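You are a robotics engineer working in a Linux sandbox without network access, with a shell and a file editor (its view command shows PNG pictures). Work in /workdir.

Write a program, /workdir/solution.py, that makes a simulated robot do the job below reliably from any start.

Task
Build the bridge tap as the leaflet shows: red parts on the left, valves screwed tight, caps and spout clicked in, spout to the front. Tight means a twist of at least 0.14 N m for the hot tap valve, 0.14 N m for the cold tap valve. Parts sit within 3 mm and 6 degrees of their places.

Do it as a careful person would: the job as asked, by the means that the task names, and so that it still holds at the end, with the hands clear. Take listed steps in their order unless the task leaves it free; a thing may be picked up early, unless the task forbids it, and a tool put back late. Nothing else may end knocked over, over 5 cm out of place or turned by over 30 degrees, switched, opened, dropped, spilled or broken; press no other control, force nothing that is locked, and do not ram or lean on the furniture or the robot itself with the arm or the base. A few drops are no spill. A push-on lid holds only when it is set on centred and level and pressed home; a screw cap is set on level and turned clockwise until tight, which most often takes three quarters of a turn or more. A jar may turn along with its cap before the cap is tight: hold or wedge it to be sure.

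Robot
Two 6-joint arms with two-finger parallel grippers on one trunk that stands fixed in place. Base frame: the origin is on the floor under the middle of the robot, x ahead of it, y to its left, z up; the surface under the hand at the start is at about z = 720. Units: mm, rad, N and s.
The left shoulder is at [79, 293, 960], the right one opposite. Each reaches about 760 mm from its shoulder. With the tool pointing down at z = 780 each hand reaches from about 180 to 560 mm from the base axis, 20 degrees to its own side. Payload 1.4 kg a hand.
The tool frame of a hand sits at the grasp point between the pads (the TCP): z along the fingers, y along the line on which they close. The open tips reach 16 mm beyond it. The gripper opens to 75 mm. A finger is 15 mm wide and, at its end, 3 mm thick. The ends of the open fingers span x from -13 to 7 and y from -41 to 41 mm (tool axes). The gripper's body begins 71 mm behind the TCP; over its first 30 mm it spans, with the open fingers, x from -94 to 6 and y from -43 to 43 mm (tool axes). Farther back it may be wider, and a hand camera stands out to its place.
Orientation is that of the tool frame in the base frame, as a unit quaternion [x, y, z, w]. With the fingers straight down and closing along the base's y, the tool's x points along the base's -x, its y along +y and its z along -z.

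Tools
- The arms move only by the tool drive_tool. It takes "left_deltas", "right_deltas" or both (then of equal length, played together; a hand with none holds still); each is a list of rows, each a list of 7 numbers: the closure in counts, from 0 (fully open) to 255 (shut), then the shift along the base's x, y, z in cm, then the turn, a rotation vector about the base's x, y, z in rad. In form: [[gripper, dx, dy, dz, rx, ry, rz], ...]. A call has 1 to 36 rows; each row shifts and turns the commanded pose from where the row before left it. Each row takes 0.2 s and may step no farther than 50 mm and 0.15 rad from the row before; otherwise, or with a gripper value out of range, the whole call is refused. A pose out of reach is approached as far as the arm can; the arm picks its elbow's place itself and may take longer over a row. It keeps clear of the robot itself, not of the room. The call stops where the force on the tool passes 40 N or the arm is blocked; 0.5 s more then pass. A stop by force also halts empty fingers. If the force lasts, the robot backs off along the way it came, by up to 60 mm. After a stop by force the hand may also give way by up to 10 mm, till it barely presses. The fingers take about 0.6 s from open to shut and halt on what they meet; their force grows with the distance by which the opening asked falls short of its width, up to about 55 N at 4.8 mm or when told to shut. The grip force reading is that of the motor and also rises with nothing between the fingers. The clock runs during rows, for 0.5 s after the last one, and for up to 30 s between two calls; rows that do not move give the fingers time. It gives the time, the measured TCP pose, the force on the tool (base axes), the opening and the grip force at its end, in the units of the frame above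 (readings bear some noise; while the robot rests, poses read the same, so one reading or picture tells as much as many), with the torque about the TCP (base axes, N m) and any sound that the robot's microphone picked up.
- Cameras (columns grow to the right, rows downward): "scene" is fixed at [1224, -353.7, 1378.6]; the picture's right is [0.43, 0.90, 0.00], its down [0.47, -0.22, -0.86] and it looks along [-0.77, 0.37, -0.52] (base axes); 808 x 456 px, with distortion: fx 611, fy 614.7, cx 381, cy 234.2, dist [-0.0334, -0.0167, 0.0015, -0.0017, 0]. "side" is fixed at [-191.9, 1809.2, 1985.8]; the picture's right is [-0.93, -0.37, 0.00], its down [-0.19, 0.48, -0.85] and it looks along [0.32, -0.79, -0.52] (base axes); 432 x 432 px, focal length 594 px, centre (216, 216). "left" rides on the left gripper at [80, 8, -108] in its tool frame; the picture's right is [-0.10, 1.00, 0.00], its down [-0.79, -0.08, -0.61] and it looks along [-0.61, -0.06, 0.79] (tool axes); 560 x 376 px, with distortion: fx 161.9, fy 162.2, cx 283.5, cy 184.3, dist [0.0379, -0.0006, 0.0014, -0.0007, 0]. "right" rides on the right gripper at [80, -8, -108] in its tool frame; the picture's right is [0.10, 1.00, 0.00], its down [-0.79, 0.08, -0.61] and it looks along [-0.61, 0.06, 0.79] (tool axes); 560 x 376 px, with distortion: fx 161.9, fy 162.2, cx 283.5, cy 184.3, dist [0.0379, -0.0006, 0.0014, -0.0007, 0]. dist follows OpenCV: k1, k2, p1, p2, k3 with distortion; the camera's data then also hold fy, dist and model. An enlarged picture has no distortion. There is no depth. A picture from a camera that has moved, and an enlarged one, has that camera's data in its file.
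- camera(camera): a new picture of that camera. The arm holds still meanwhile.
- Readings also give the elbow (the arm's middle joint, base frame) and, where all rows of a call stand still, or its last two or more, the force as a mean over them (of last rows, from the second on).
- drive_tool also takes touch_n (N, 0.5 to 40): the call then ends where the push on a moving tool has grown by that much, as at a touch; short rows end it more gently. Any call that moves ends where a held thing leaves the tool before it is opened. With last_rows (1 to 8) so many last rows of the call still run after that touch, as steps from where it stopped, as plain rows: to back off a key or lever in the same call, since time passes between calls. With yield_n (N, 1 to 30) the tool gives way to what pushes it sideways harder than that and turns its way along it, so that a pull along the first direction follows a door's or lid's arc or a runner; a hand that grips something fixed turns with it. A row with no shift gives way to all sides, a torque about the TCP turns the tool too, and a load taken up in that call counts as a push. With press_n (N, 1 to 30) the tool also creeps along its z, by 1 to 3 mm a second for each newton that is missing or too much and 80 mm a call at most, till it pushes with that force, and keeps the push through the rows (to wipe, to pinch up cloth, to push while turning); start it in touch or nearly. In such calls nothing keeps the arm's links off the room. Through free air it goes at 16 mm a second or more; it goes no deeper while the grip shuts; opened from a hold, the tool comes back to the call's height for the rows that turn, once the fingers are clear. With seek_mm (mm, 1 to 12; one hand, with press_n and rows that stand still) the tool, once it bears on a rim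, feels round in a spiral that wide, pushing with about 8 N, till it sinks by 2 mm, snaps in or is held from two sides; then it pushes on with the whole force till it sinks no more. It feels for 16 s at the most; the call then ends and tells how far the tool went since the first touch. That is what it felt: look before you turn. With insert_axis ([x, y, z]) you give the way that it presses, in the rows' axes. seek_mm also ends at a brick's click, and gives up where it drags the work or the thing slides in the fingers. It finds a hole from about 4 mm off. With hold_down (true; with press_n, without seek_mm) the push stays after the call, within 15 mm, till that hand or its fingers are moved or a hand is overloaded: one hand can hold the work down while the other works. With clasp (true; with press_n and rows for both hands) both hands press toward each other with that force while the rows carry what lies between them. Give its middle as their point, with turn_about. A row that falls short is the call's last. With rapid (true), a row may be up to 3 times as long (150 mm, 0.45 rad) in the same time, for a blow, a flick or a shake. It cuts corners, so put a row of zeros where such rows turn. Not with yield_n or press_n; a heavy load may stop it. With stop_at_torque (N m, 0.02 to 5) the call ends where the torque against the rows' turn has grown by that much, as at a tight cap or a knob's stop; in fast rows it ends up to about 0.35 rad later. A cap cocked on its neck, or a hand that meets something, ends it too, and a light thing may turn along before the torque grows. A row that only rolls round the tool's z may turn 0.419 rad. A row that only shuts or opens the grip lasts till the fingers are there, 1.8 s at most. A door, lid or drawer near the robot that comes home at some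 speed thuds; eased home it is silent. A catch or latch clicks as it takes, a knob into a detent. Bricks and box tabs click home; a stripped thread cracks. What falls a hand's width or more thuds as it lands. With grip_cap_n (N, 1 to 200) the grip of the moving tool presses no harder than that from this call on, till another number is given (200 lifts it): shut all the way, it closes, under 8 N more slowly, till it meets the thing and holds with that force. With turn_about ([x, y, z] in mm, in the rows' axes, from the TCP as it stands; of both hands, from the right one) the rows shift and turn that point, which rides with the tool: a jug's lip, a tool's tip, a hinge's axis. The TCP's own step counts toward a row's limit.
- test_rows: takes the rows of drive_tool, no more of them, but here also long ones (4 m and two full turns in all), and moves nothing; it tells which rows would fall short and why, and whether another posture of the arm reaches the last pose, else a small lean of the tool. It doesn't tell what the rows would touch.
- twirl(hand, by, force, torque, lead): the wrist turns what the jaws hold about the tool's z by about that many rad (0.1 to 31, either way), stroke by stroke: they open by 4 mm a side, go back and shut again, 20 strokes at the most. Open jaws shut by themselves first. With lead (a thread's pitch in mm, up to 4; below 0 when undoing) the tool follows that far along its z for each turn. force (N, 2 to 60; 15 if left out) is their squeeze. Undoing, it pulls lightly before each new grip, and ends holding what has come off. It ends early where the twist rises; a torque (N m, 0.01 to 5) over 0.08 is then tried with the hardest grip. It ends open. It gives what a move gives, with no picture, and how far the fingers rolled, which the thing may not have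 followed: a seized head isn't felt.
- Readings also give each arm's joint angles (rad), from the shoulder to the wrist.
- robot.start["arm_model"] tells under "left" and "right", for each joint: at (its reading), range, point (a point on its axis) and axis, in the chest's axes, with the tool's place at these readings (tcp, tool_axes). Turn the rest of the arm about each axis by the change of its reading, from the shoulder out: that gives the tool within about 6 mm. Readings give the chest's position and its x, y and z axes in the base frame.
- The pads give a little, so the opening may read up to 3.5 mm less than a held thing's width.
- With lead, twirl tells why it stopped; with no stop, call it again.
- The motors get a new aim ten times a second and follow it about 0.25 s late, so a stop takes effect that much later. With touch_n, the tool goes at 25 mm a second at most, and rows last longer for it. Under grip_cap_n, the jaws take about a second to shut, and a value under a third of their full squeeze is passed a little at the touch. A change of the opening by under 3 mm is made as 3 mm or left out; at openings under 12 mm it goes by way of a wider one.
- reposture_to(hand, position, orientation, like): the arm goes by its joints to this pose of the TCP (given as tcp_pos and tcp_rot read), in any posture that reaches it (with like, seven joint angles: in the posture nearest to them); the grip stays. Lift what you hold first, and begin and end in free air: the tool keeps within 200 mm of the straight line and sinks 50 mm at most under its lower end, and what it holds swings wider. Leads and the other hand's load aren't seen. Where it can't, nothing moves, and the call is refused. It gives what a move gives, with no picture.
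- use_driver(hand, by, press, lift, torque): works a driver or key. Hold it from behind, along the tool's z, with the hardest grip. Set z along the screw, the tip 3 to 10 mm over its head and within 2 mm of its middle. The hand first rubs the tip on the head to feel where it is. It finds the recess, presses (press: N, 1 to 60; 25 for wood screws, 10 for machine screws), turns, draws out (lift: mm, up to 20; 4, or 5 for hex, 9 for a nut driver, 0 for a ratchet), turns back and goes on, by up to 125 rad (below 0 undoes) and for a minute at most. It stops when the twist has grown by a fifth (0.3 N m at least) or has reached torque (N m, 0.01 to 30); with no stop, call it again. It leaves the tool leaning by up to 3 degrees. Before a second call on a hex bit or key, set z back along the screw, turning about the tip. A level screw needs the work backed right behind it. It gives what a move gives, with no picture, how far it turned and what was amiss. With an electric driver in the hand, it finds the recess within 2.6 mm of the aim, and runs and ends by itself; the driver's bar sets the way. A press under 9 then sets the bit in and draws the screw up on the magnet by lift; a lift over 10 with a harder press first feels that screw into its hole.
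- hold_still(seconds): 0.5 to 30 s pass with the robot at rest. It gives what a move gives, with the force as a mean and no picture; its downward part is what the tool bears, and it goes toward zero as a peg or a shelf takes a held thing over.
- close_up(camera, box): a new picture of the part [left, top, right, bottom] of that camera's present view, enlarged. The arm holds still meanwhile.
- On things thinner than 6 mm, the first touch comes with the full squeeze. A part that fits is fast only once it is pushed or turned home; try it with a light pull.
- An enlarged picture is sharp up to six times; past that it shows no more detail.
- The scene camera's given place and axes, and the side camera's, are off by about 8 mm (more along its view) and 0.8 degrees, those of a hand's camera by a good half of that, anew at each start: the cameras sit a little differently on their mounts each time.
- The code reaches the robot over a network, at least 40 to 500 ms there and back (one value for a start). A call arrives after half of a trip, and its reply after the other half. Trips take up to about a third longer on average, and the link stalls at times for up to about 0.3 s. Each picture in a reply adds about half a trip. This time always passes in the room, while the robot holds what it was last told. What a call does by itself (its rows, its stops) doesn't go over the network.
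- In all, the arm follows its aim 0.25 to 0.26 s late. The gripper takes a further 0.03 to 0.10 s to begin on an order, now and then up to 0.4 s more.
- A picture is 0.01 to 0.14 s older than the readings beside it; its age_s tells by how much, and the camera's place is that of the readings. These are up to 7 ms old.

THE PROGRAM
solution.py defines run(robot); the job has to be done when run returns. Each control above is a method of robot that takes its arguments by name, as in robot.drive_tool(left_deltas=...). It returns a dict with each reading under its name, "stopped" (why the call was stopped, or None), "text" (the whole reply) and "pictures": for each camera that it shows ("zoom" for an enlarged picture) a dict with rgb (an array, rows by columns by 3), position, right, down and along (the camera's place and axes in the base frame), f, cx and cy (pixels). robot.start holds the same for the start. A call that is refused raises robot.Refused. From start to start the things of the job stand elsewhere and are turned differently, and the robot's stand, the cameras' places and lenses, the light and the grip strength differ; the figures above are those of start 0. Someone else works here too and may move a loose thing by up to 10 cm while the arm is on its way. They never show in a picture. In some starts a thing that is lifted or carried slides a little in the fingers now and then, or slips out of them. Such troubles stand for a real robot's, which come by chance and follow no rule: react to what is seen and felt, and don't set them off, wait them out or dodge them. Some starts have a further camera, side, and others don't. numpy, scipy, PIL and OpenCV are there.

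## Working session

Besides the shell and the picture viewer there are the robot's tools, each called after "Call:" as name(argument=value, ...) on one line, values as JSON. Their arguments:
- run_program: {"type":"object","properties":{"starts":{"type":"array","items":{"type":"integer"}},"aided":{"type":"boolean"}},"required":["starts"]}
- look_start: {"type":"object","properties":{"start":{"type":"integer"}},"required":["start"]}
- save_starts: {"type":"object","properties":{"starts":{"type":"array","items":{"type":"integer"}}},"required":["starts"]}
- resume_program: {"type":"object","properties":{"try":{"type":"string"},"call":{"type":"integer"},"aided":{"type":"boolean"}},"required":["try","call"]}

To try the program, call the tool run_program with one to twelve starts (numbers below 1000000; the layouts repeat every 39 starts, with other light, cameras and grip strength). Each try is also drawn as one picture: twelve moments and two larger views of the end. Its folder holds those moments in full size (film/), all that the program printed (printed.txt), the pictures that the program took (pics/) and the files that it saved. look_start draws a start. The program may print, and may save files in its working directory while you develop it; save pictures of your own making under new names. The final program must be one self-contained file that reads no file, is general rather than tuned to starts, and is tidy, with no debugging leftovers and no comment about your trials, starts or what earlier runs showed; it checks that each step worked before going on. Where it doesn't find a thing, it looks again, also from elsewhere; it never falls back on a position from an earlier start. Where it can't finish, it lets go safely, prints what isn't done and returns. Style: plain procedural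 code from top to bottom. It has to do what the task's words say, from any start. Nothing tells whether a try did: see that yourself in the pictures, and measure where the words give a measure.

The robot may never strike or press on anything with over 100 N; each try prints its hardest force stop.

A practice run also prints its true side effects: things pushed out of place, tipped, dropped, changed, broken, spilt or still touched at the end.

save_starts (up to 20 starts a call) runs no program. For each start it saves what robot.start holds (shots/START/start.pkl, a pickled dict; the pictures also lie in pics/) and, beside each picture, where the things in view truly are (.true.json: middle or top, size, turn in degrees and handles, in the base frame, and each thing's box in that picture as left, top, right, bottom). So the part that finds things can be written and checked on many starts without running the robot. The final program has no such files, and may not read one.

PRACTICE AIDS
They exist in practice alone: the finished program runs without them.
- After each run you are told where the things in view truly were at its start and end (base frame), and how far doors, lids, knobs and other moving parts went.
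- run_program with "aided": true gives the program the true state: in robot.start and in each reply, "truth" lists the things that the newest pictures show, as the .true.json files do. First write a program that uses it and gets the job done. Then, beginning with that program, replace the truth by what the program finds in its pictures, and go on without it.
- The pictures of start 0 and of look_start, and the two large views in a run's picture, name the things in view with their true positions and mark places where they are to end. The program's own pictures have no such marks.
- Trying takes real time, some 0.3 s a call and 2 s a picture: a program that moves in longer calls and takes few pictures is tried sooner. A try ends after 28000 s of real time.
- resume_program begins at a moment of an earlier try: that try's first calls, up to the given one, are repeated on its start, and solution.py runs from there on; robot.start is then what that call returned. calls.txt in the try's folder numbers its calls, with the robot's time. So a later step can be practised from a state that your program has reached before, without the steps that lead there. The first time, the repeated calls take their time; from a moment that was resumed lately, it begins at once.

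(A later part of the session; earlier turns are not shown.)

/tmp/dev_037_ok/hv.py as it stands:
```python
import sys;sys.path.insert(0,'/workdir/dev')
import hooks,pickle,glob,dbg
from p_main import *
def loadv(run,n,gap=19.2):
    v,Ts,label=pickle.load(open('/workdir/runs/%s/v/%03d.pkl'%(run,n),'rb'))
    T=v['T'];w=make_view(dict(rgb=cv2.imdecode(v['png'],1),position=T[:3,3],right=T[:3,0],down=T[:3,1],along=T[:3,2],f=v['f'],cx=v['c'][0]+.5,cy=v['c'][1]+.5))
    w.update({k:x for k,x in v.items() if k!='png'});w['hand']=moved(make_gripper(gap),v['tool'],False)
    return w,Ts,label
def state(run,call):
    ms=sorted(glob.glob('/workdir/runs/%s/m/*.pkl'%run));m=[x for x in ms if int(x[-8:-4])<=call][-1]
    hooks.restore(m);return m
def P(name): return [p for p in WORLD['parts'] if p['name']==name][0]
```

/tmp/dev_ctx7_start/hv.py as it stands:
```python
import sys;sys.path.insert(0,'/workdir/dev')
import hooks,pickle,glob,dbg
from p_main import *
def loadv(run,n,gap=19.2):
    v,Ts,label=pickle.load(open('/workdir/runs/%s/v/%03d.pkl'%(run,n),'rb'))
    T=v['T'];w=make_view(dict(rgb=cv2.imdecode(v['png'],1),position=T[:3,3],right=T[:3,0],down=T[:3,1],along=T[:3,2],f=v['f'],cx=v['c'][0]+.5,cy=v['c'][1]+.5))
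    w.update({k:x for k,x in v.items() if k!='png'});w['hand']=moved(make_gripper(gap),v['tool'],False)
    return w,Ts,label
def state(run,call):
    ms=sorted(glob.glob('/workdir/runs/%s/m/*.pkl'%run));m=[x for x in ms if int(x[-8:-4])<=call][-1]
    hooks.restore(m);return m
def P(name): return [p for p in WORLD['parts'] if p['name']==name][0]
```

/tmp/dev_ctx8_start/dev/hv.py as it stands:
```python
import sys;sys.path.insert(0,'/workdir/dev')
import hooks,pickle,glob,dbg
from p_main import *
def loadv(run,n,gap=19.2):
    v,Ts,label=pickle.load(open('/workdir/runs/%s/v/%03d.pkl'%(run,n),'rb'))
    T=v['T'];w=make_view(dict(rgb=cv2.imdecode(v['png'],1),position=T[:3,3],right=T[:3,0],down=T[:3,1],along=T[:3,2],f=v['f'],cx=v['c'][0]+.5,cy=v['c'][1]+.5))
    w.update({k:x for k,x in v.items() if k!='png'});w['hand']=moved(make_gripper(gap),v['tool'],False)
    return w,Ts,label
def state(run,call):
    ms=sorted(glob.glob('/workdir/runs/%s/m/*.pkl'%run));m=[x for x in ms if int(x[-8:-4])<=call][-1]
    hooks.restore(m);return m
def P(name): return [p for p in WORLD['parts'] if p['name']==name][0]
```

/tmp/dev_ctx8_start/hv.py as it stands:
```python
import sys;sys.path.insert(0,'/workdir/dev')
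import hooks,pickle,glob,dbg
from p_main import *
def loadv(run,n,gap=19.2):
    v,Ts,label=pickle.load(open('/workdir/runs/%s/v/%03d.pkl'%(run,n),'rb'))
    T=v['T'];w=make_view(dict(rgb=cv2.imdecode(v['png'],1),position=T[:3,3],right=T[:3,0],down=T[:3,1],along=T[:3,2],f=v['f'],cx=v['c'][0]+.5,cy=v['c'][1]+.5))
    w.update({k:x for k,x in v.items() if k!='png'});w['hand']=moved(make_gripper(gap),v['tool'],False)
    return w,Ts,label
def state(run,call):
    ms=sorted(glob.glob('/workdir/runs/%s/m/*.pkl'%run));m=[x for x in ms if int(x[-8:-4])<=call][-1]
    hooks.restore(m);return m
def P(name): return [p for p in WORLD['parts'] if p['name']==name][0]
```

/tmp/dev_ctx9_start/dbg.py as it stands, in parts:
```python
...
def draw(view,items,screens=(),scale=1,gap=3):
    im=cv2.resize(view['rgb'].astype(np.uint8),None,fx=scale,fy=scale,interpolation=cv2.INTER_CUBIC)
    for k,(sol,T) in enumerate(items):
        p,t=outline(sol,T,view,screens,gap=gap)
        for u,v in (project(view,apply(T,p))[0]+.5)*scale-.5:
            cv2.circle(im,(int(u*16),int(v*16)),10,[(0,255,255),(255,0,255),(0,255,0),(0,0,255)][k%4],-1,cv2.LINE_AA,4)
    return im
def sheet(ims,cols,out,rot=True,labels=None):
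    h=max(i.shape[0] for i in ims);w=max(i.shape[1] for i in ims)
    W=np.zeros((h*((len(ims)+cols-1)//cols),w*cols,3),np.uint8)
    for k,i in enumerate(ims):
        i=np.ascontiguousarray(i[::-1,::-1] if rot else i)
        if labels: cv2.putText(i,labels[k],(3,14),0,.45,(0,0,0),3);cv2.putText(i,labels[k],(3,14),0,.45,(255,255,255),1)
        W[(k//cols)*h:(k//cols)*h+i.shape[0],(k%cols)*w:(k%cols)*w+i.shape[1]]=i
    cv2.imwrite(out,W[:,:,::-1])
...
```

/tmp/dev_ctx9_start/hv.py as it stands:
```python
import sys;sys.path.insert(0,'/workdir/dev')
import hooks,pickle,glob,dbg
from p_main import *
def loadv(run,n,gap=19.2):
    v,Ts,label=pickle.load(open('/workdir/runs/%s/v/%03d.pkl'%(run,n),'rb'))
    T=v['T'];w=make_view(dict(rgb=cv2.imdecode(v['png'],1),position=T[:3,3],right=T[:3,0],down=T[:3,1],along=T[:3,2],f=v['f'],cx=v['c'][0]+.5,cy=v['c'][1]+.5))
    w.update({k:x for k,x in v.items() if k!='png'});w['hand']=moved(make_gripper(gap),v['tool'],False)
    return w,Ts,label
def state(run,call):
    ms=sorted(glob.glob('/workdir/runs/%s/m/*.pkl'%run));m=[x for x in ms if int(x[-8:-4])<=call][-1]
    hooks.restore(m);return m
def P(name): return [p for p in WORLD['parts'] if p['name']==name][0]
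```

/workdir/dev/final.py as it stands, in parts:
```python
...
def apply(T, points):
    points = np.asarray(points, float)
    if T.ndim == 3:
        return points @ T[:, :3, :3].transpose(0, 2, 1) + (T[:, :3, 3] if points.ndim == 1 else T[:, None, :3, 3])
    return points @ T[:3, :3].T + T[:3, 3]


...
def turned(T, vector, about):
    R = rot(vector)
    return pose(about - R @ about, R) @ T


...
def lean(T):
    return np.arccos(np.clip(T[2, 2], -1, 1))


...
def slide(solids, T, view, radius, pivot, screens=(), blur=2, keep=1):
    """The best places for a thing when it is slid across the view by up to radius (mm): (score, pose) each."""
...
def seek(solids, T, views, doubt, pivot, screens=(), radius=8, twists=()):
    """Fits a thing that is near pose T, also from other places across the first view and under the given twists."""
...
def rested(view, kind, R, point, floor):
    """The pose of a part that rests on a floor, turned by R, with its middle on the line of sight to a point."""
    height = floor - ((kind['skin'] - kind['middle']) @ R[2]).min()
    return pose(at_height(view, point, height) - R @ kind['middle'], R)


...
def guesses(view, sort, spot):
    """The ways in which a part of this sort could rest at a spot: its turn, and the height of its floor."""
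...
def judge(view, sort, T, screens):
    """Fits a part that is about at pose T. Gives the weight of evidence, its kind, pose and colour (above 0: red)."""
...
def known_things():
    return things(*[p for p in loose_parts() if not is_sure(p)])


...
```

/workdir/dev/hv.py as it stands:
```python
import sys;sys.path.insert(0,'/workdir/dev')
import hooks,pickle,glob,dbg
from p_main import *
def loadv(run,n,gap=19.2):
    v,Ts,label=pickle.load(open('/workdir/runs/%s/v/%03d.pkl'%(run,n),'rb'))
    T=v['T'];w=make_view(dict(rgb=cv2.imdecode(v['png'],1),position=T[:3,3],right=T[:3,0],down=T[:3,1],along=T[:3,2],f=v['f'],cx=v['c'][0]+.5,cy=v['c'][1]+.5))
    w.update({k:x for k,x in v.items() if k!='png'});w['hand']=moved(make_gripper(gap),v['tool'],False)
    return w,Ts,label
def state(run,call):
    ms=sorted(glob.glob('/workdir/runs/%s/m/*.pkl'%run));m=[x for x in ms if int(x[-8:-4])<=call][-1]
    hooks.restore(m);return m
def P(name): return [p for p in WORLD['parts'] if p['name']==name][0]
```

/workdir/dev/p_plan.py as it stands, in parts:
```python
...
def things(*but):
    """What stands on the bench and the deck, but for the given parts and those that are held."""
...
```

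```bash
cd /workdir; cat > /tmp/a7.py <<'E'
from hv import *
ims=[]
for run,n,call in (('042_start57',70,0),('042_start8',109,0),('042_start8',137,0),('042_start113',64,0)):
    v,Ts,label=loadv(run,n,71);state(run,v['call'])
    part=P(' '.join(label.split()[:2]));kind=part['kind'];T=Ts[0]
    scr=v['hand']+things(part)
    F=T@turned(np.eye(4),np.pi*X,kind['middle'])
    T2,b=seek(kind['solids'],F,[v],[5,5,4,.008,.008,.1],kind['middle'],scr,8)
    ims+=[dbg.draw(v,[(kind['solids'],T)],scr,gap=6),dbg.draw(v,[(kind['solids'],T2)],scr,gap=6)]
dbg.sheet(ims,2,'/tmp/m.png')
E
./py /tmp/a7.py; grep -n "flange" runs/042_start8/log.txt | grep spot | head; grep -n "#7[0-9] .*flange" runs/042_start57/log.txt
```

```text
191:[88 263] #90 spot [414. 115.]: flange 86 T180 [424. 134. 748.]
203:[98 282] #98 spot [430. 341.]: flange 193 T0 [422. 345. 740.]
145:[76 197] #70 hot flange 0.63 [-0.19 -1.52  0.89]
148:[78 199] #71 hot flange 0.51 [-0.65 -0.27 -0.85]
171:[102 251] #79 cold flange 0.73 [-0.02  2.01 -0.06]
```

View /tmp/m.png

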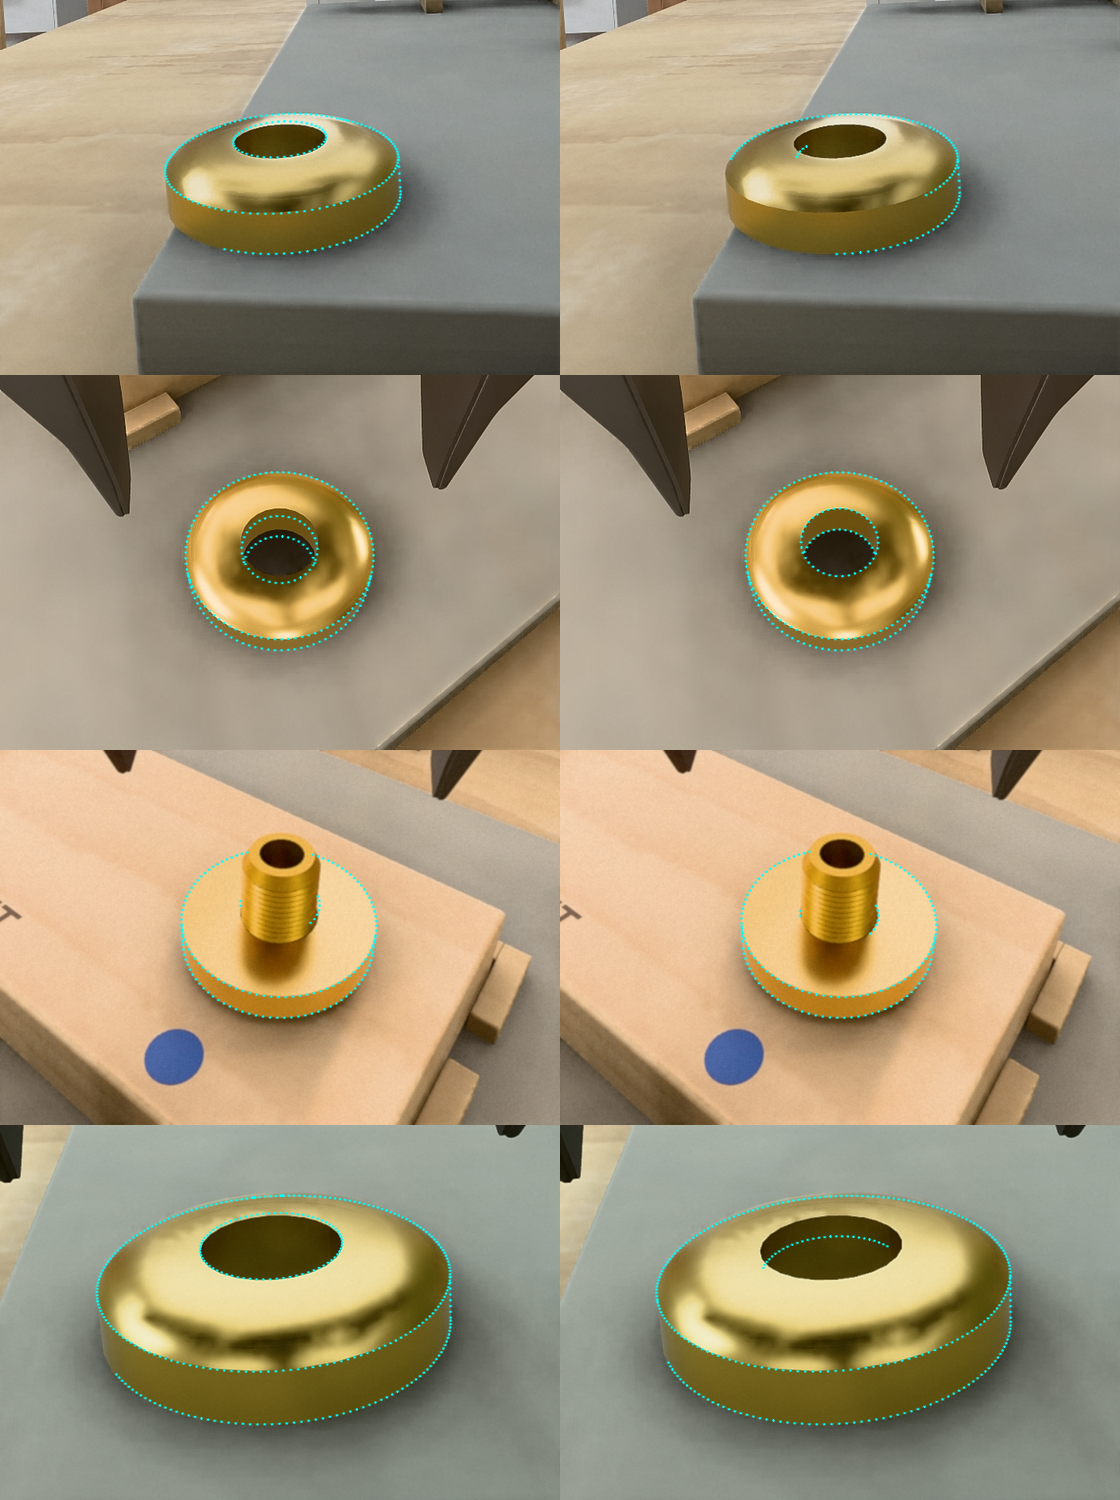

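```bash
cd /workdir; cat > /tmp/a8.py <<'E'
from hv import *
run='042_start8'
v,Ts,label=loadv(run,90,75);state(run,100)
for p in WORLD['parts']:
    if p['name']=='hot flange':p['T']=None
known=v['hand']+known_things()
spot=np.array([414,115,WORLD['deck'][2,3]+BOARD+3])
sort='flange';kind, starts = KINDS[sort], []
for R, floor in guesses(v, sort, spot):
    T = rested(v, kind, R, spot, floor)
    for score, T in slide(kind['solids'], T, v, 20, kind['middle'], known):
        starts.append((score, rested(v, kind, R, apply(T, kind['middle']), floor), floor))
for s,T,f in sorted(starts,key=lambda s:-s[0]):
    j=judge(v,sort,T,known);print(round(s,3),np.degrees(lean(T)).round(),f,apply(T,kind['middle']).round(),'->',round(j[0]),apply(j[2],kind['middle']).round())
print(kind['middle'],kind['centre'])
for z in (5.95,3.9):
    j=judge(v,sort,Ts[0]@turned(np.eye(4),np.pi*X,z*Z),known);print(round(j[0]),apply(j[2],kind['middle']).round())
dbg.sheet([dbg.draw(v,[(kind['solids'],Ts[0])],known,2,gap=6),dbg.draw(v,[(kind['solids'],j[2])],known,2,gap=6)],2,'/tmp/m.png')
E
./py /tmp/a8.py; for s in 23 28 50; do echo == $s; grep -A4 "PROBE [ef]" runs/042_start$s/log.txt | grep "PROBE\|seated" | sed -e 's/^\[[0-9 ]*\] //' -e 's/off \[.*\]//' | tr '\n' ' ' | sed 's/PROBE \([ef]\)/\n\1/g'; echo; done
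```

```text
0.192 180.0 -30 [422. 134. 745.] -> 86 [423. 134. 742.]
0.179 0.0 -30 [419. 134. 745.] -> -5 [420. 134. 745.]
[-0.18  0.    5.95] [-0.23 -0.    4.63]
121 [424. 134. 745.]
122 [424. 134. 746.]
== 23

empty hot flange #64 seated 0.77 0.12  h 16.6 yaw 0.5 PROBE -> False True 
full hot flange #72 seated 0.61 0.82  h 0.8 yaw 0.3 PROBE -> True False 
empty cold flange #73 seated 0.83 0.08  h 23.1 yaw -0.3 
full cold flange #83 seated 0.69 0.72  h 1.0 yaw -0.0 
empty hot valve #95 seated 0.66 0.06  h 18.1 yaw -30.3 
full hot valve #104 seated 0.62 0.66  h 5.8 yaw 30.8 
empty cold valve #119 seated 0.65 0.05  h 15.7 yaw 4.9 
full cold valve #130 seated 0.62 0.67  h 6.0 yaw 20.7 PROBE -> True False 
empty hot shroud #145 seated 0.66 0.23  h 0.5 yaw 0.2 
full hot shroud #154 seated 0.54 0.66  h 0.5 yaw 0.4 
empty cold shroud #155 seated 0.59 0.24  h 0.4 yaw 0.7 
full cold shroud #164 seated 0.52 0.66  h -0.2 yaw 0.6 PROBE -> True False 
empty hot handle #165 seated 0.60 0.05  h 21.0 yaw -21.3 
full hot handle #177 seated 0.42 0.52  h -0.5 yaw 0.2 
empty cold handle #178 seated 0.63 0.09  h 2.7 yaw 14.6 
full cold handle #187 seated 0.43 0.53  h -0.5 yaw 0.0 PROBE -> True False 
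empty hot cap #188 seated 0.52 0.09  h -0.4 yaw -0.3 
full hot cap #200 seated 0.46 0.78  h -0.1 yaw -0.1 PROBE -> False False 
empty cold cap #201 seated 0.53 0.08  h -0.3 yaw 0.3 
full cold cap #211 seated 0.45 0.78  h 0.5 yaw 0.1 PROBE -> False False 
empty bush #212 seated 0.56 0.13  h -2.0 yaw -0.2 
full bush #224 seated 0.49 0.86  h 0.1 yaw -0.1 
== 28

empty hot flange #63 seated 0.68 0.07  h 20.3 yaw 0.2 PROBE -> False True 
full hot flange #72 seated 0.58 0.74  h 0.2 yaw 0.1 PROBE -> True False 
empty cold flange #73 seated 0.80 0.10  h 17.6 yaw 0.1 
full cold flange #82 seated 0.65 0.79  h 1.1 yaw 0.2 PROBE -> True False 
empty hot valve #93 seated 0.59 0.05  h 2.7 yaw -5.0 
full hot valve #102 seated 0.56 0.55  h 5.7 yaw 31.0 
empty cold valve #117 seated 0.64 0.04  h 3.6 yaw 20.9 
full cold valve #127 seated 0.62 0.67  h 6.0 yaw -37.3 PROBE -> True False 
empty hot shroud #142 seated 0.56 0.15  h 0.1 yaw 0.3 
full hot shroud #150 seated 0.49 0.52  h 0.0 yaw 0.0 PROBE -> True False 
empty cold shroud #151 seated 0.61 0.24  h 0.5 yaw 0.8 
full cold shroud #161 seated 0.55 0.65  h -0.0 yaw 0.8 PROBE -> True False 
empty hot handle #162 seated 0.57 0.09  h 14.1 yaw -10.0 
full hot handle #172 seated 0.42 0.53  h -0.3 yaw -0.1 PROBE -> True False 
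empty cold handle #173 seated 0.66 0.10  h 16.1 yaw 20.7 
full cold handle #185 seated 0.42 0.54  h -0.3 yaw 0.3 PROBE -> True False 
empty hot cap #186 seated 0.55 0.11  h -0.6 yaw 0.5 
full hot cap #197 seated 0.47 0.78  h 0.2 yaw 0.5 
empty cold cap #198 seated 0.58 0.10  h -0.4 yaw 0.4 
full cold cap #210 seated 0.56 0.79  h 0.2 yaw 0.1 PROBE -> False False 
empty bush #211 seated 0.52 0.13  h -4.6 yaw 0.5 
full bush #227 seated 0.43 0.83  h -0.2 yaw 0.6 
== 50

empty hot flange #65 seated 0.76 0.11  h 32.3 yaw 0.2 PROBE -> False True 
full hot flange #73 seated 0.69 0.73  h 0.6 yaw 0.7 PROBE -> True False 
empty cold flange #74 seated 0.67 0.11  h 14.5 yaw 0.0 
full cold flange #83 seated 0.62 0.77  h 1.0 yaw -0.2 
empty hot valve #94 seated 0.62 0.05  h 18.0 yaw -17.9 PROBE -> False True 
full hot valve #104 seated 0.59 0.60  h 5.8 yaw 15.3 
empty cold valve #119 seated 0.55 0.07  h 2.8 yaw 11.3 
full cold valve #127 seated 0.55 0.55  h 5.9 yaw -44.1 PROBE -> True False 
empty hot shroud #143 seated 0.63 0.23  h 0.4 yaw 0.4 
full hot shroud #155 seated 0.53 0.62  h -0.1 yaw 0.3 PROBE -> True False 
empty cold shroud #156 seated 0.65 0.23  h 0.4 yaw 0.8 
full cold shroud #166 seated 0.61 0.62  h 0.2 yaw 0.8 PROBE -> True False 
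empty hot handle #167 seated 0.64 0.13  h 19.8 yaw -10.7 
full hot handle #176 seated 0.37 0.51  h -0.2 yaw -0.7 PROBE -> True False 
empty cold handle #177 seated 0.61 0.11  h 17.3 yaw 19.1 
full cold handle #187 seated 0.42 0.52  h 0.5 yaw 0.2 PROBE -> True False 
empty hot cap #188 seated 0.58 0.10  h -0.4 yaw 0.3 
full hot cap #199 seated 0.48 0.78  h 0.1 yaw 0.5 PROBE -> False False 
empty cold cap #200 seated 0.54 0.12  h -0.6 yaw 0.3 
full cold cap #225 seated 0.49 0.70  h -0.1 yaw 0.3 
empty bush #226 seated 0.64 0.15  h 2.2 yaw -0.7 
full bush #240 seated 0.57 0.86  h -0.2 yaw -0.4 PROBE -> True False 
```

View /tmp/m.png

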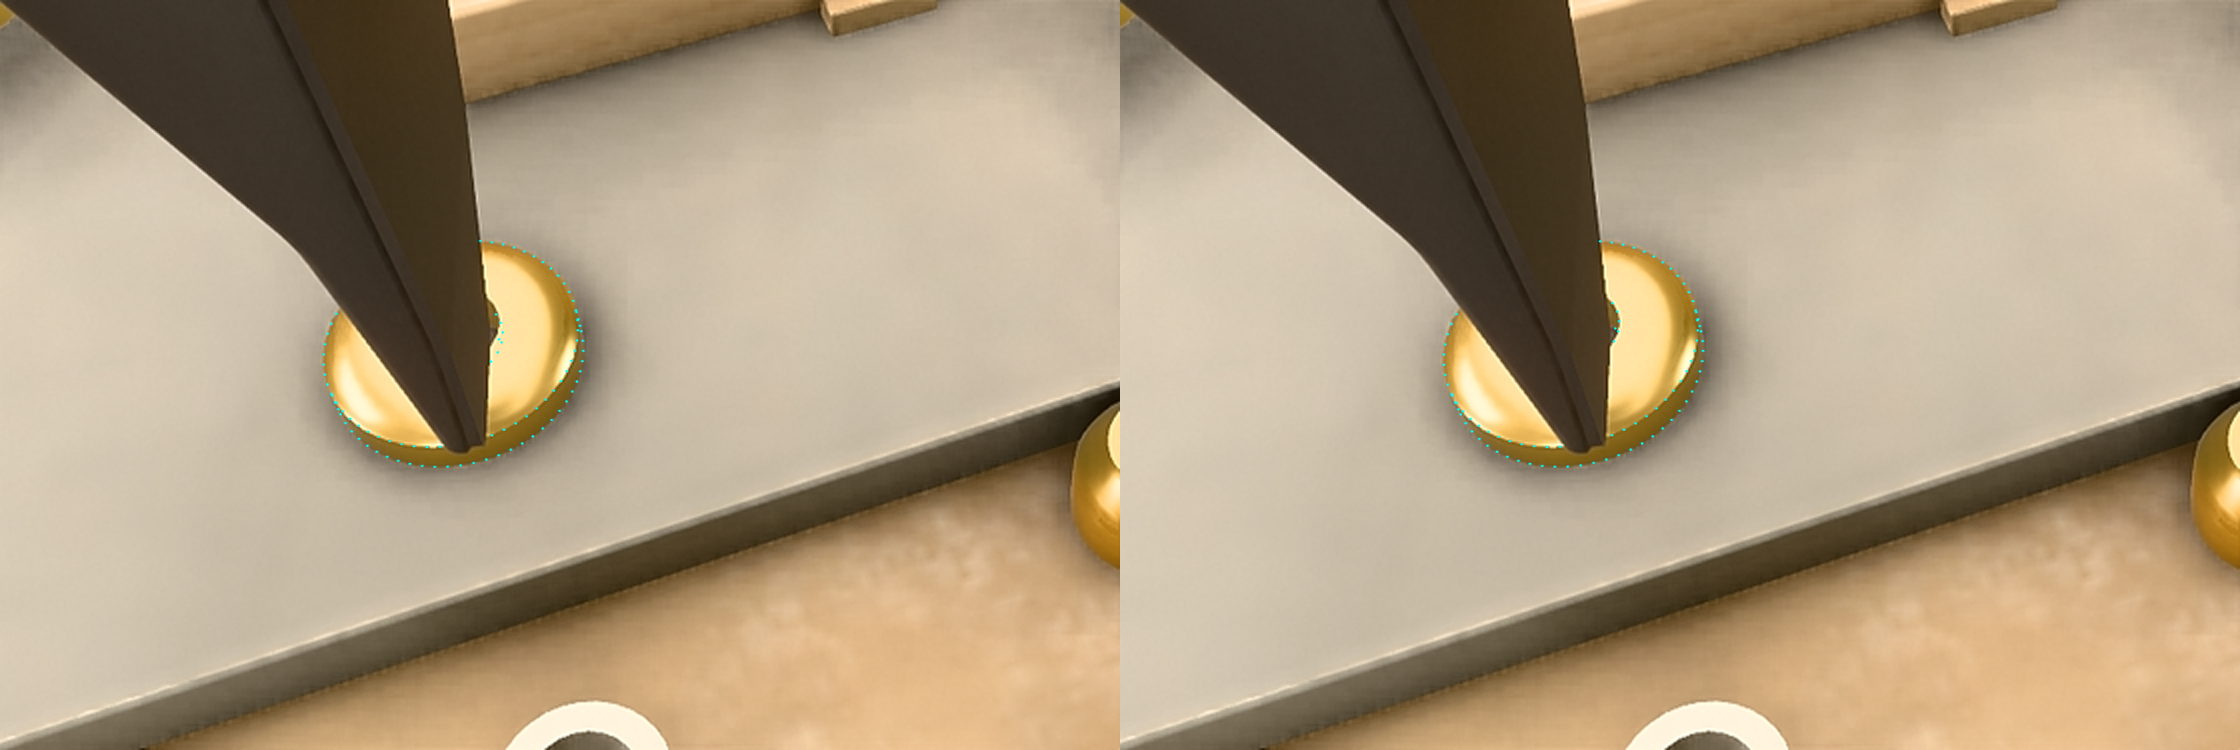

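```bash
cd /workdir/dev; wc -l p_*.py; cat p_find.py
```

```text
   152 p_arm.py
   243 p_find.py
   117 p_fit.py
   439 p_hold.py
   176 p_main.py
    87 p_math.py
   130 p_parts.py
   291 p_plan.py
   132 p_see.py
   179 p_solid.py
   171 p_stage.py
    84 p_start.py
   108 p_work.py
  2309 total
from p_work import *

# ---------------------------------------------------------------- finding the loose parts

BLOCK = BOARD + 22  # the top of the block in which the valves stand
CELL = 2.0  # mm, of the plans drawn from pictures
LIKELY, SURE = 25, 55  # weights of evidence

# The ways in which a part can lie: its lean in degrees, and how many headings are worth trying.
LIES = dict(flange=[(0, 1), (180, 1)], shroud=[(0, 1), (180, 1), (100, 10)], handle=[(0, 6)], valve=[(0, 3), (90, 16)],
            cap=[(0, 1), (180, 1), (90, 8)], bush=[(0, 1), (180, 1), (83, 12)])
LARGE_LIES = dict(body=[(0 * X, BOARD - 7), (np.pi / 2 * Y, TABLE + 5)],
                  spout=[(side * np.pi / 2 * X, BOARD + 3) for side in (1, -1)])


def red_end(view, T, screens):
    """Above 0 where the body's left pillar has the red band: the farther from 0, the surer."""
    ring = np.array([(np.cos(a), np.sin(a), 0) for a in np.arange(24) * np.pi / 12])
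    total = 0
    for side in (1, -1):
        band, below = (apply(T, r * ring + [0, 90 * side, z]) for r, z in ((16.3, 58.5), (17.8, 44)))
        shown = in_view(view, band, 2) & ~hidden(moved(KINDS['body']['solids'], T) + screens, band, view['T'][:3, 3])
        green = sample(tints(view), project(view, np.array([below, band]))[0])[..., 3]
        total += side * (green[0] - green[1])[shown].sum()
    return total


def over_board(points):
    """How far inside the board's edge points are (below 0: outside), across and along it."""
    return BOARD_HALF - np.abs(apply(inv(WORLD['deck']), points)[..., :2] - BOARD_MIDDLE)


def at_height(view, point, height):
    """Where the line of sight to a point meets a height over the deck's top."""
    eye = view['T'][:3, 3]
    return eye + (point - eye) * (WORLD['deck'][2, 3] + height - eye[2]) / (point[..., 2:] - eye[2])


def rested(view, kind, R, point, floor):
    """The pose of a part that rests on a floor, turned by R, with its middle on the line of sight to a point."""
    height = floor - ((kind['skin'] - kind['middle']) @ R[2]).min()
    return pose(at_height(view, point, height) - R @ kind['middle'], R)


def plan_grid(middle, half, cell):
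    x, y = np.meshgrid(*(np.arange(m - h, m + h, cell) for m, h in zip(middle, half)), indexing='ij')
    return np.stack([x, y, np.full(x.shape, WORLD['deck'][2, 3] + BOARD + 3)], -1)


def find_spots(view, known, middle, half):
    """Points of a zone where the picture has edges in all directions that no known thing explains, strongest first."""
    points = plan_grid(middle, half, CELL)
    uv = project(view, points)[0]
    yellow, red, _, green = cv2.split(sample(tints(view), uv))
    tone = sample(np.log(cv2.GaussianBlur(view['rgb'], (0, 0), 1) + 25).mean(2), uv)
    free = in_view(view, points, 3) & ~hidden(known, points.reshape(-1, 3), view['T'][:3, 3]).reshape(tone.shape)
    free &= ~((green > -.07) & (yellow > .2) & (tone < cv2.blur(tone, (15, 15)) - .1))
    free = cv2.erode(free.astype(np.uint8), np.ones((5, 5)))
    plan = cv2.merge([tone, 1.5 * yellow, np.maximum(red, 0)])
    dx, dy = cv2.Sobel(plan, -1, 1, 0, scale=.125), cv2.Sobel(plan, -1, 0, 1, scale=.125)
    weight = free / ((dx * dx + dy * dy).sum(2) + .08 ** 2)
    xx, yy, xy = (cv2.GaussianBlur((a * b).sum(2) * weight, (0, 0), 7 / CELL) for a, b in ((dx, dx), (dy, dy), (dx, dy)))
    busy = cv2.GaussianBlur((xx + yy) / 2 - np.hypot((xx - yy) / 2, xy), (0, 0), 6 / CELL)
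    peaks = (busy >= cv2.dilate(busy, np.ones((15, 15)))) & (busy > .06)
    return list(points[peaks][np.argsort(-busy[peaks])])


def guesses(view, sort, spot):
    """The ways in which a part of this sort could rest at a spot: its turn, and the height of its floor."""
    D, edge = WORLD['deck'], over_board(spot).argmin()
    inside, out = over_board(spot)[edge], D[:3, edge] * np.sign((apply(inv(D), spot)[:2] - BOARD_MIDDLE)[edge])
    on_deck = (np.abs(apply(inv(D), at_height(view, spot, 8))[:2]) < [60, 145]).all()
    floors = [BOARD] * int(inside > -25) + [TABLE] * int(inside < 15) + [0] * int(on_deck)
    for degrees, count in LIES[sort]:
        period = 2 * np.pi / (KINDS[sort]['order'] or 1 if degrees == 0 else 1)
        for yaw in np.arange(count) * period / count:
            R = rot(Z * yaw) @ rot(X * np.radians(degrees))
            for floor in floors + [BLOCK - 20] * (sort == 'valve' and degrees == 0):
                yield R, floor
            for tilt in (.4, .63) if -45 < inside < 20 and degrees % 180 == 0 and sort != 'valve' else ():
                yield rot(np.cross(Z, out) * tilt) @ R, TABLE


def block_under(T):
    return moved([box(-21, 21, -32, 32, -22, -.5, False)], pose(T[:3, 3], WORLD['deck'][:3, :3]))


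def judge(view, sort, T, screens):
    """Fits a part that is about at pose T. Gives the weight of evidence, its kind, pose and colour (above 0: red)."""
    kind, large = KINDS[sort], sort not in LIES
    tilt = .1 if large or not is_level(T) else .01
    doubt = [6, 6, 6 if large else 2, tilt, tilt, .15]
    T, share, _ = fit(kind['solids'], T, [view], doubt, kind['middle'], screens, 14 if large else 7)
    spacing = np.linalg.norm(apply(T, kind['middle']) - view['T'][:3, 3]) / view['f'] * 6
    evidence = spacing * len(outline(kind['solids'], T, view, screens)[0]) * (share - .33)
    yellow, paint = colours(view, kind, T, screens)
    brass = (yellow[paint == 0] > .3).sum() / ((paint == 0).sum() + 1)
    evidence -= 150 * max(0, brass - .25 if sort in ('bush', 'cap') else .45 - brass)
    if sort == 'valve' or sort == 'cap' and T[2, 2] > .5:
        evidence += 30 if abs(paint.sum()) > .04 * len(paint) + 1 else -100
    if sort != 'valve' and not large and over_board(at_height(view, apply(T, kind['middle']), BOARD))[0] < -5 < (T - WORLD['deck'])[0, 3]:
        evidence -= 100
    return evidence / 3 if large else evidence - 25 * (T[2, 2] < .5), sort, T, paint.sum()


def identify(view, spot, known):
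    """The small part that best explains what the picture shows at a spot."""
    found = [(-99,)]
    for sort in LIES:
        kind, starts = KINDS[sort], []
        for R, floor in guesses(view, sort, spot):
            T = rested(view, kind, R, spot, floor)
            screens = known + block_under(T) * (floor == BLOCK - 20)
            for score, T in slide(kind['solids'], T, view, 20, kind['middle'], screens):
                starts.append((score, rested(view, kind, R, apply(T, kind['middle']), floor), floor))
        for _, T, floor in sorted(starts, key=lambda s: -s[0])[:4]:
            found.append(judge(view, sort, T, known + block_under(T) * (floor == BLOCK - 20)))
    return max(found, key=lambda f: f[0])


def guess_large(view, sort, known, middle, half):
    """The poses at which the body or the spout would best cover the brass in a zone of the picture."""
    kind = KINDS[sort]
    brass = cv2.GaussianBlur(np.clip((tints(view)[..., 0] - .27) / .3, 0, 1), (0, 0), 2)
    points = kind['skin'][::len(kind['skin']) // 70] - kind['middle']
    anchor = points[np.linalg.norm(points, axis=1).argmin()]
    grid = plan_grid(middle, half, 7).reshape(-1, 3)
    grid = grid[(sample(brass, project(view, grid[None])[0])[0] > .25) & ~hidden(known, grid, view['T'][:3, 3])]
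    found = []
    for lie, floor in LARGE_LIES[sort] if len(grid) else ():
        for yaw in np.arange(0, 2 * np.pi, .13):
            R = rot(Z * yaw) @ rot(lie)
            height = floor + (anchor - kind['skin'] + kind['middle']).dot(R[2]).max()
            middles = at_height(view, grid, height) - R @ anchor
            score = sample(brass, project(view, middles[:, None] + points @ R.T)[0]).mean(1)
            found.append((score.max(), pose(middles[score.argmax()] - R @ kind['middle'], R)))
    return [T for score, T in sorted(found, key=lambda f: -f[0])[:6] if score > .3]


def find_large(view, sort, known, middle, half):
    kind, found = KINDS[sort], [(-99,)]
    for T in guess_large(view, sort, known, middle, half):
        found += [judge(view, sort, S, known) for _, S in slide(kind['solids'], T, view, 9, kind['middle'], known)]
    return max(found, key=lambda f: f[0])


def middle_of(part):
    return apply(part['T'], part['kind']['middle'])


def loose_parts():
    return [p for p in WORLD['parts'] if not p['seated'] and all(p is not arm['part'] for arm in ARMS.values())]


def note(evidence, sort, T, paint):
    """Enters a find in the list of parts, in place of a weaker one if need be."""
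    kind = KINDS[sort]
    T = levelled(T, kind['middle']) if is_level(T) else T
    rivals = [p for p in loose_parts() if p['T'] is not None and (
        distance(moved(kind['solids'], T), apply(p['T'], p['kind']['skin'])) < -1).mean() > .1
        or p['T'] is not None and np.linalg.norm(middle_of(p) - apply(T, kind['middle'])) < 15]
    slots = [p for p in loose_parts() if p['sort'] == sort and (sort not in ('cap', 'valve') or p['side'] * paint >= 0)]
    if not slots or any(p['evidence'] > evidence for p in rivals):
        return
    for p in rivals:
        p['T'] = None
    part = min(slots, key=lambda p: -1 if p['T'] is None else p['evidence'])
    if part['T'] is None or part['evidence'] < evidence:
        part.update(T=T, evidence=evidence)
        height = middle_of(part)[2] - WORLD['deck'][2, 3]
        if sort == 'valve' and is_level(T) and abs(height - BLOCK - 14) < 5 or sort == 'spout' and height > BOARD + 15:
            part['rest'] = block_under(T) if sort == 'valve' else rests_under(T)


def rests_under(T):
    low, high = sorted(-np.sign(T[2, 1]) * np.array([10, 24]))
    return moved([box(-16, 16, low, high, 50, 60, False), box(-145, 20, low, high, 138, 148, False)], T)


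def is_sure(part):
    return part['T'] is not None and part['evidence'] > SURE


def known_things():
    return things(*[p for p in loose_parts() if not is_sure(p)])


def red_ends(arm, T):
    """Looks closely at both pillars of the body. Gives how surely the red one is on its left, and its bettered pose."""
    kind = KINDS['body']
    views = [look(arm, apply(T, [(0, y, 0), (0, y, 70)]), 20) for y in (-90, 90)]
    T = fit(kind['solids'], T, views, [3, 3, 3, .03, .03, .03], kind['middle'], views[0]['hand'], 10)[0]
    red = sum(red_end(view, T, view['hand']) for view in views)
    [show(view, [(kind['solids'], T)], 'ends %.1f' % red) for view in views]  # dev
    return red, T


def scan(arm, middle, half, on_deck):
    """Finds the parts in a zone that the hand's camera overlooks."""
    view = look(arm, plan_grid(middle, half, 20).reshape(-1, 3), 10)
    hands = view['hand'] + hand_solids(partner(arm))
    show(view, [(known_things(), np.eye(4))], 'scan %s' % np.round(middle))  # dev
    for part in loose_parts():
        if part['sort'] in LARGE_LIES and not is_sure(part):
            find = find_large(view, part['sort'], hands + deck_block()[:1] + known_things(), middle, half)
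            if find[0] > LIKELY:
                show(view, [(part['kind']['solids'], find[2])], 'find %s %.0f %s' % (find[1], find[0], find[2][:3, 3].round()))  # dev
                if part['sort'] == 'body':
                    red, T = red_ends(arm, find[2])
                    find = min(find[0], LIKELY + 15 * abs(red)), 'body', T @ spin(np.pi * (red < 0)), 0
                note(*find)
    close = None
    for spot in find_spots(view, hands + known_things() + ([] if on_deck else deck_block()), middle, half)[:14]:
        around = spot + 36 * np.r_[np.eye(3), -np.eye(3)[:2]]
        wanted = any(p['sort'] in LIES and not is_sure(p) for p in loose_parts())
        if wanted and not hidden(known_things(), spot[None], view['T'][:3, 3]):
            if close is None or not in_view(close, around).all():
                close = look(arm, around)
            find = identify(close, spot, hands + known_things())
            show(close, [(KINDS[find[1]]['solids'], find[2])] if len(find) > 1 else [], 'spot %s: %s' % (spot[:2].round(), len(find) > 1 and '%s %.0f T%.0f %s' % (find[1], find[0], np.degrees(lean(find[2])), find[2][:3, 3].round())))  # dev
            if find[0] > LIKELY:
                note(*find)


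def survey(wanted, near, thorough=False):
    """Looks over the bench zone by zone, from y = near on, till the wanted parts are surely found."""
    x, y, z = WORLD['deck'][:3, 3]
    zones = [(ahead, side, (150, 160), 0) for side in (-370, -120, 120, 370) for ahead in (-240, 0)]
    if thorough:
        zones = [(ahead, side, (120, 160), aside) for side in (-400, -130, 130, 400) for aside in (-110, 110)
                 for ahead in (-340, -150, 30)]
    zones.sort(key=lambda zone: (zone[1] * (near - y) <= 0, abs(y + zone[1] - near)))
    for ahead, side, half, aside in zones:
        if not all(is_sure(part) for part in wanted):
            hand, middle = 'left' if side > 0 else 'right', [x + ahead, y + side]
            goal = overlook(ARMS[hand], plan_grid(middle, half, 40).reshape(-1, 3) + 20, [x + ahead, y + side + aside, z + 200])
            if goal is not None:
                arm = take_turn(hand)
                arm['grip'] = 0
                travel(arm, goal)
                scan(arm, middle, half, thorough)
    log('SURVEY', *['%s%s' % (p['name'], '?' if p['T'] is None else '%d:%d,%d,%d,T%d' % (p['evidence'], *middle_of(p), np.degrees(lean(p['T'])))) for p in loose_parts()])  # dev
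    return all(is_sure(part) for part in wanted)
```

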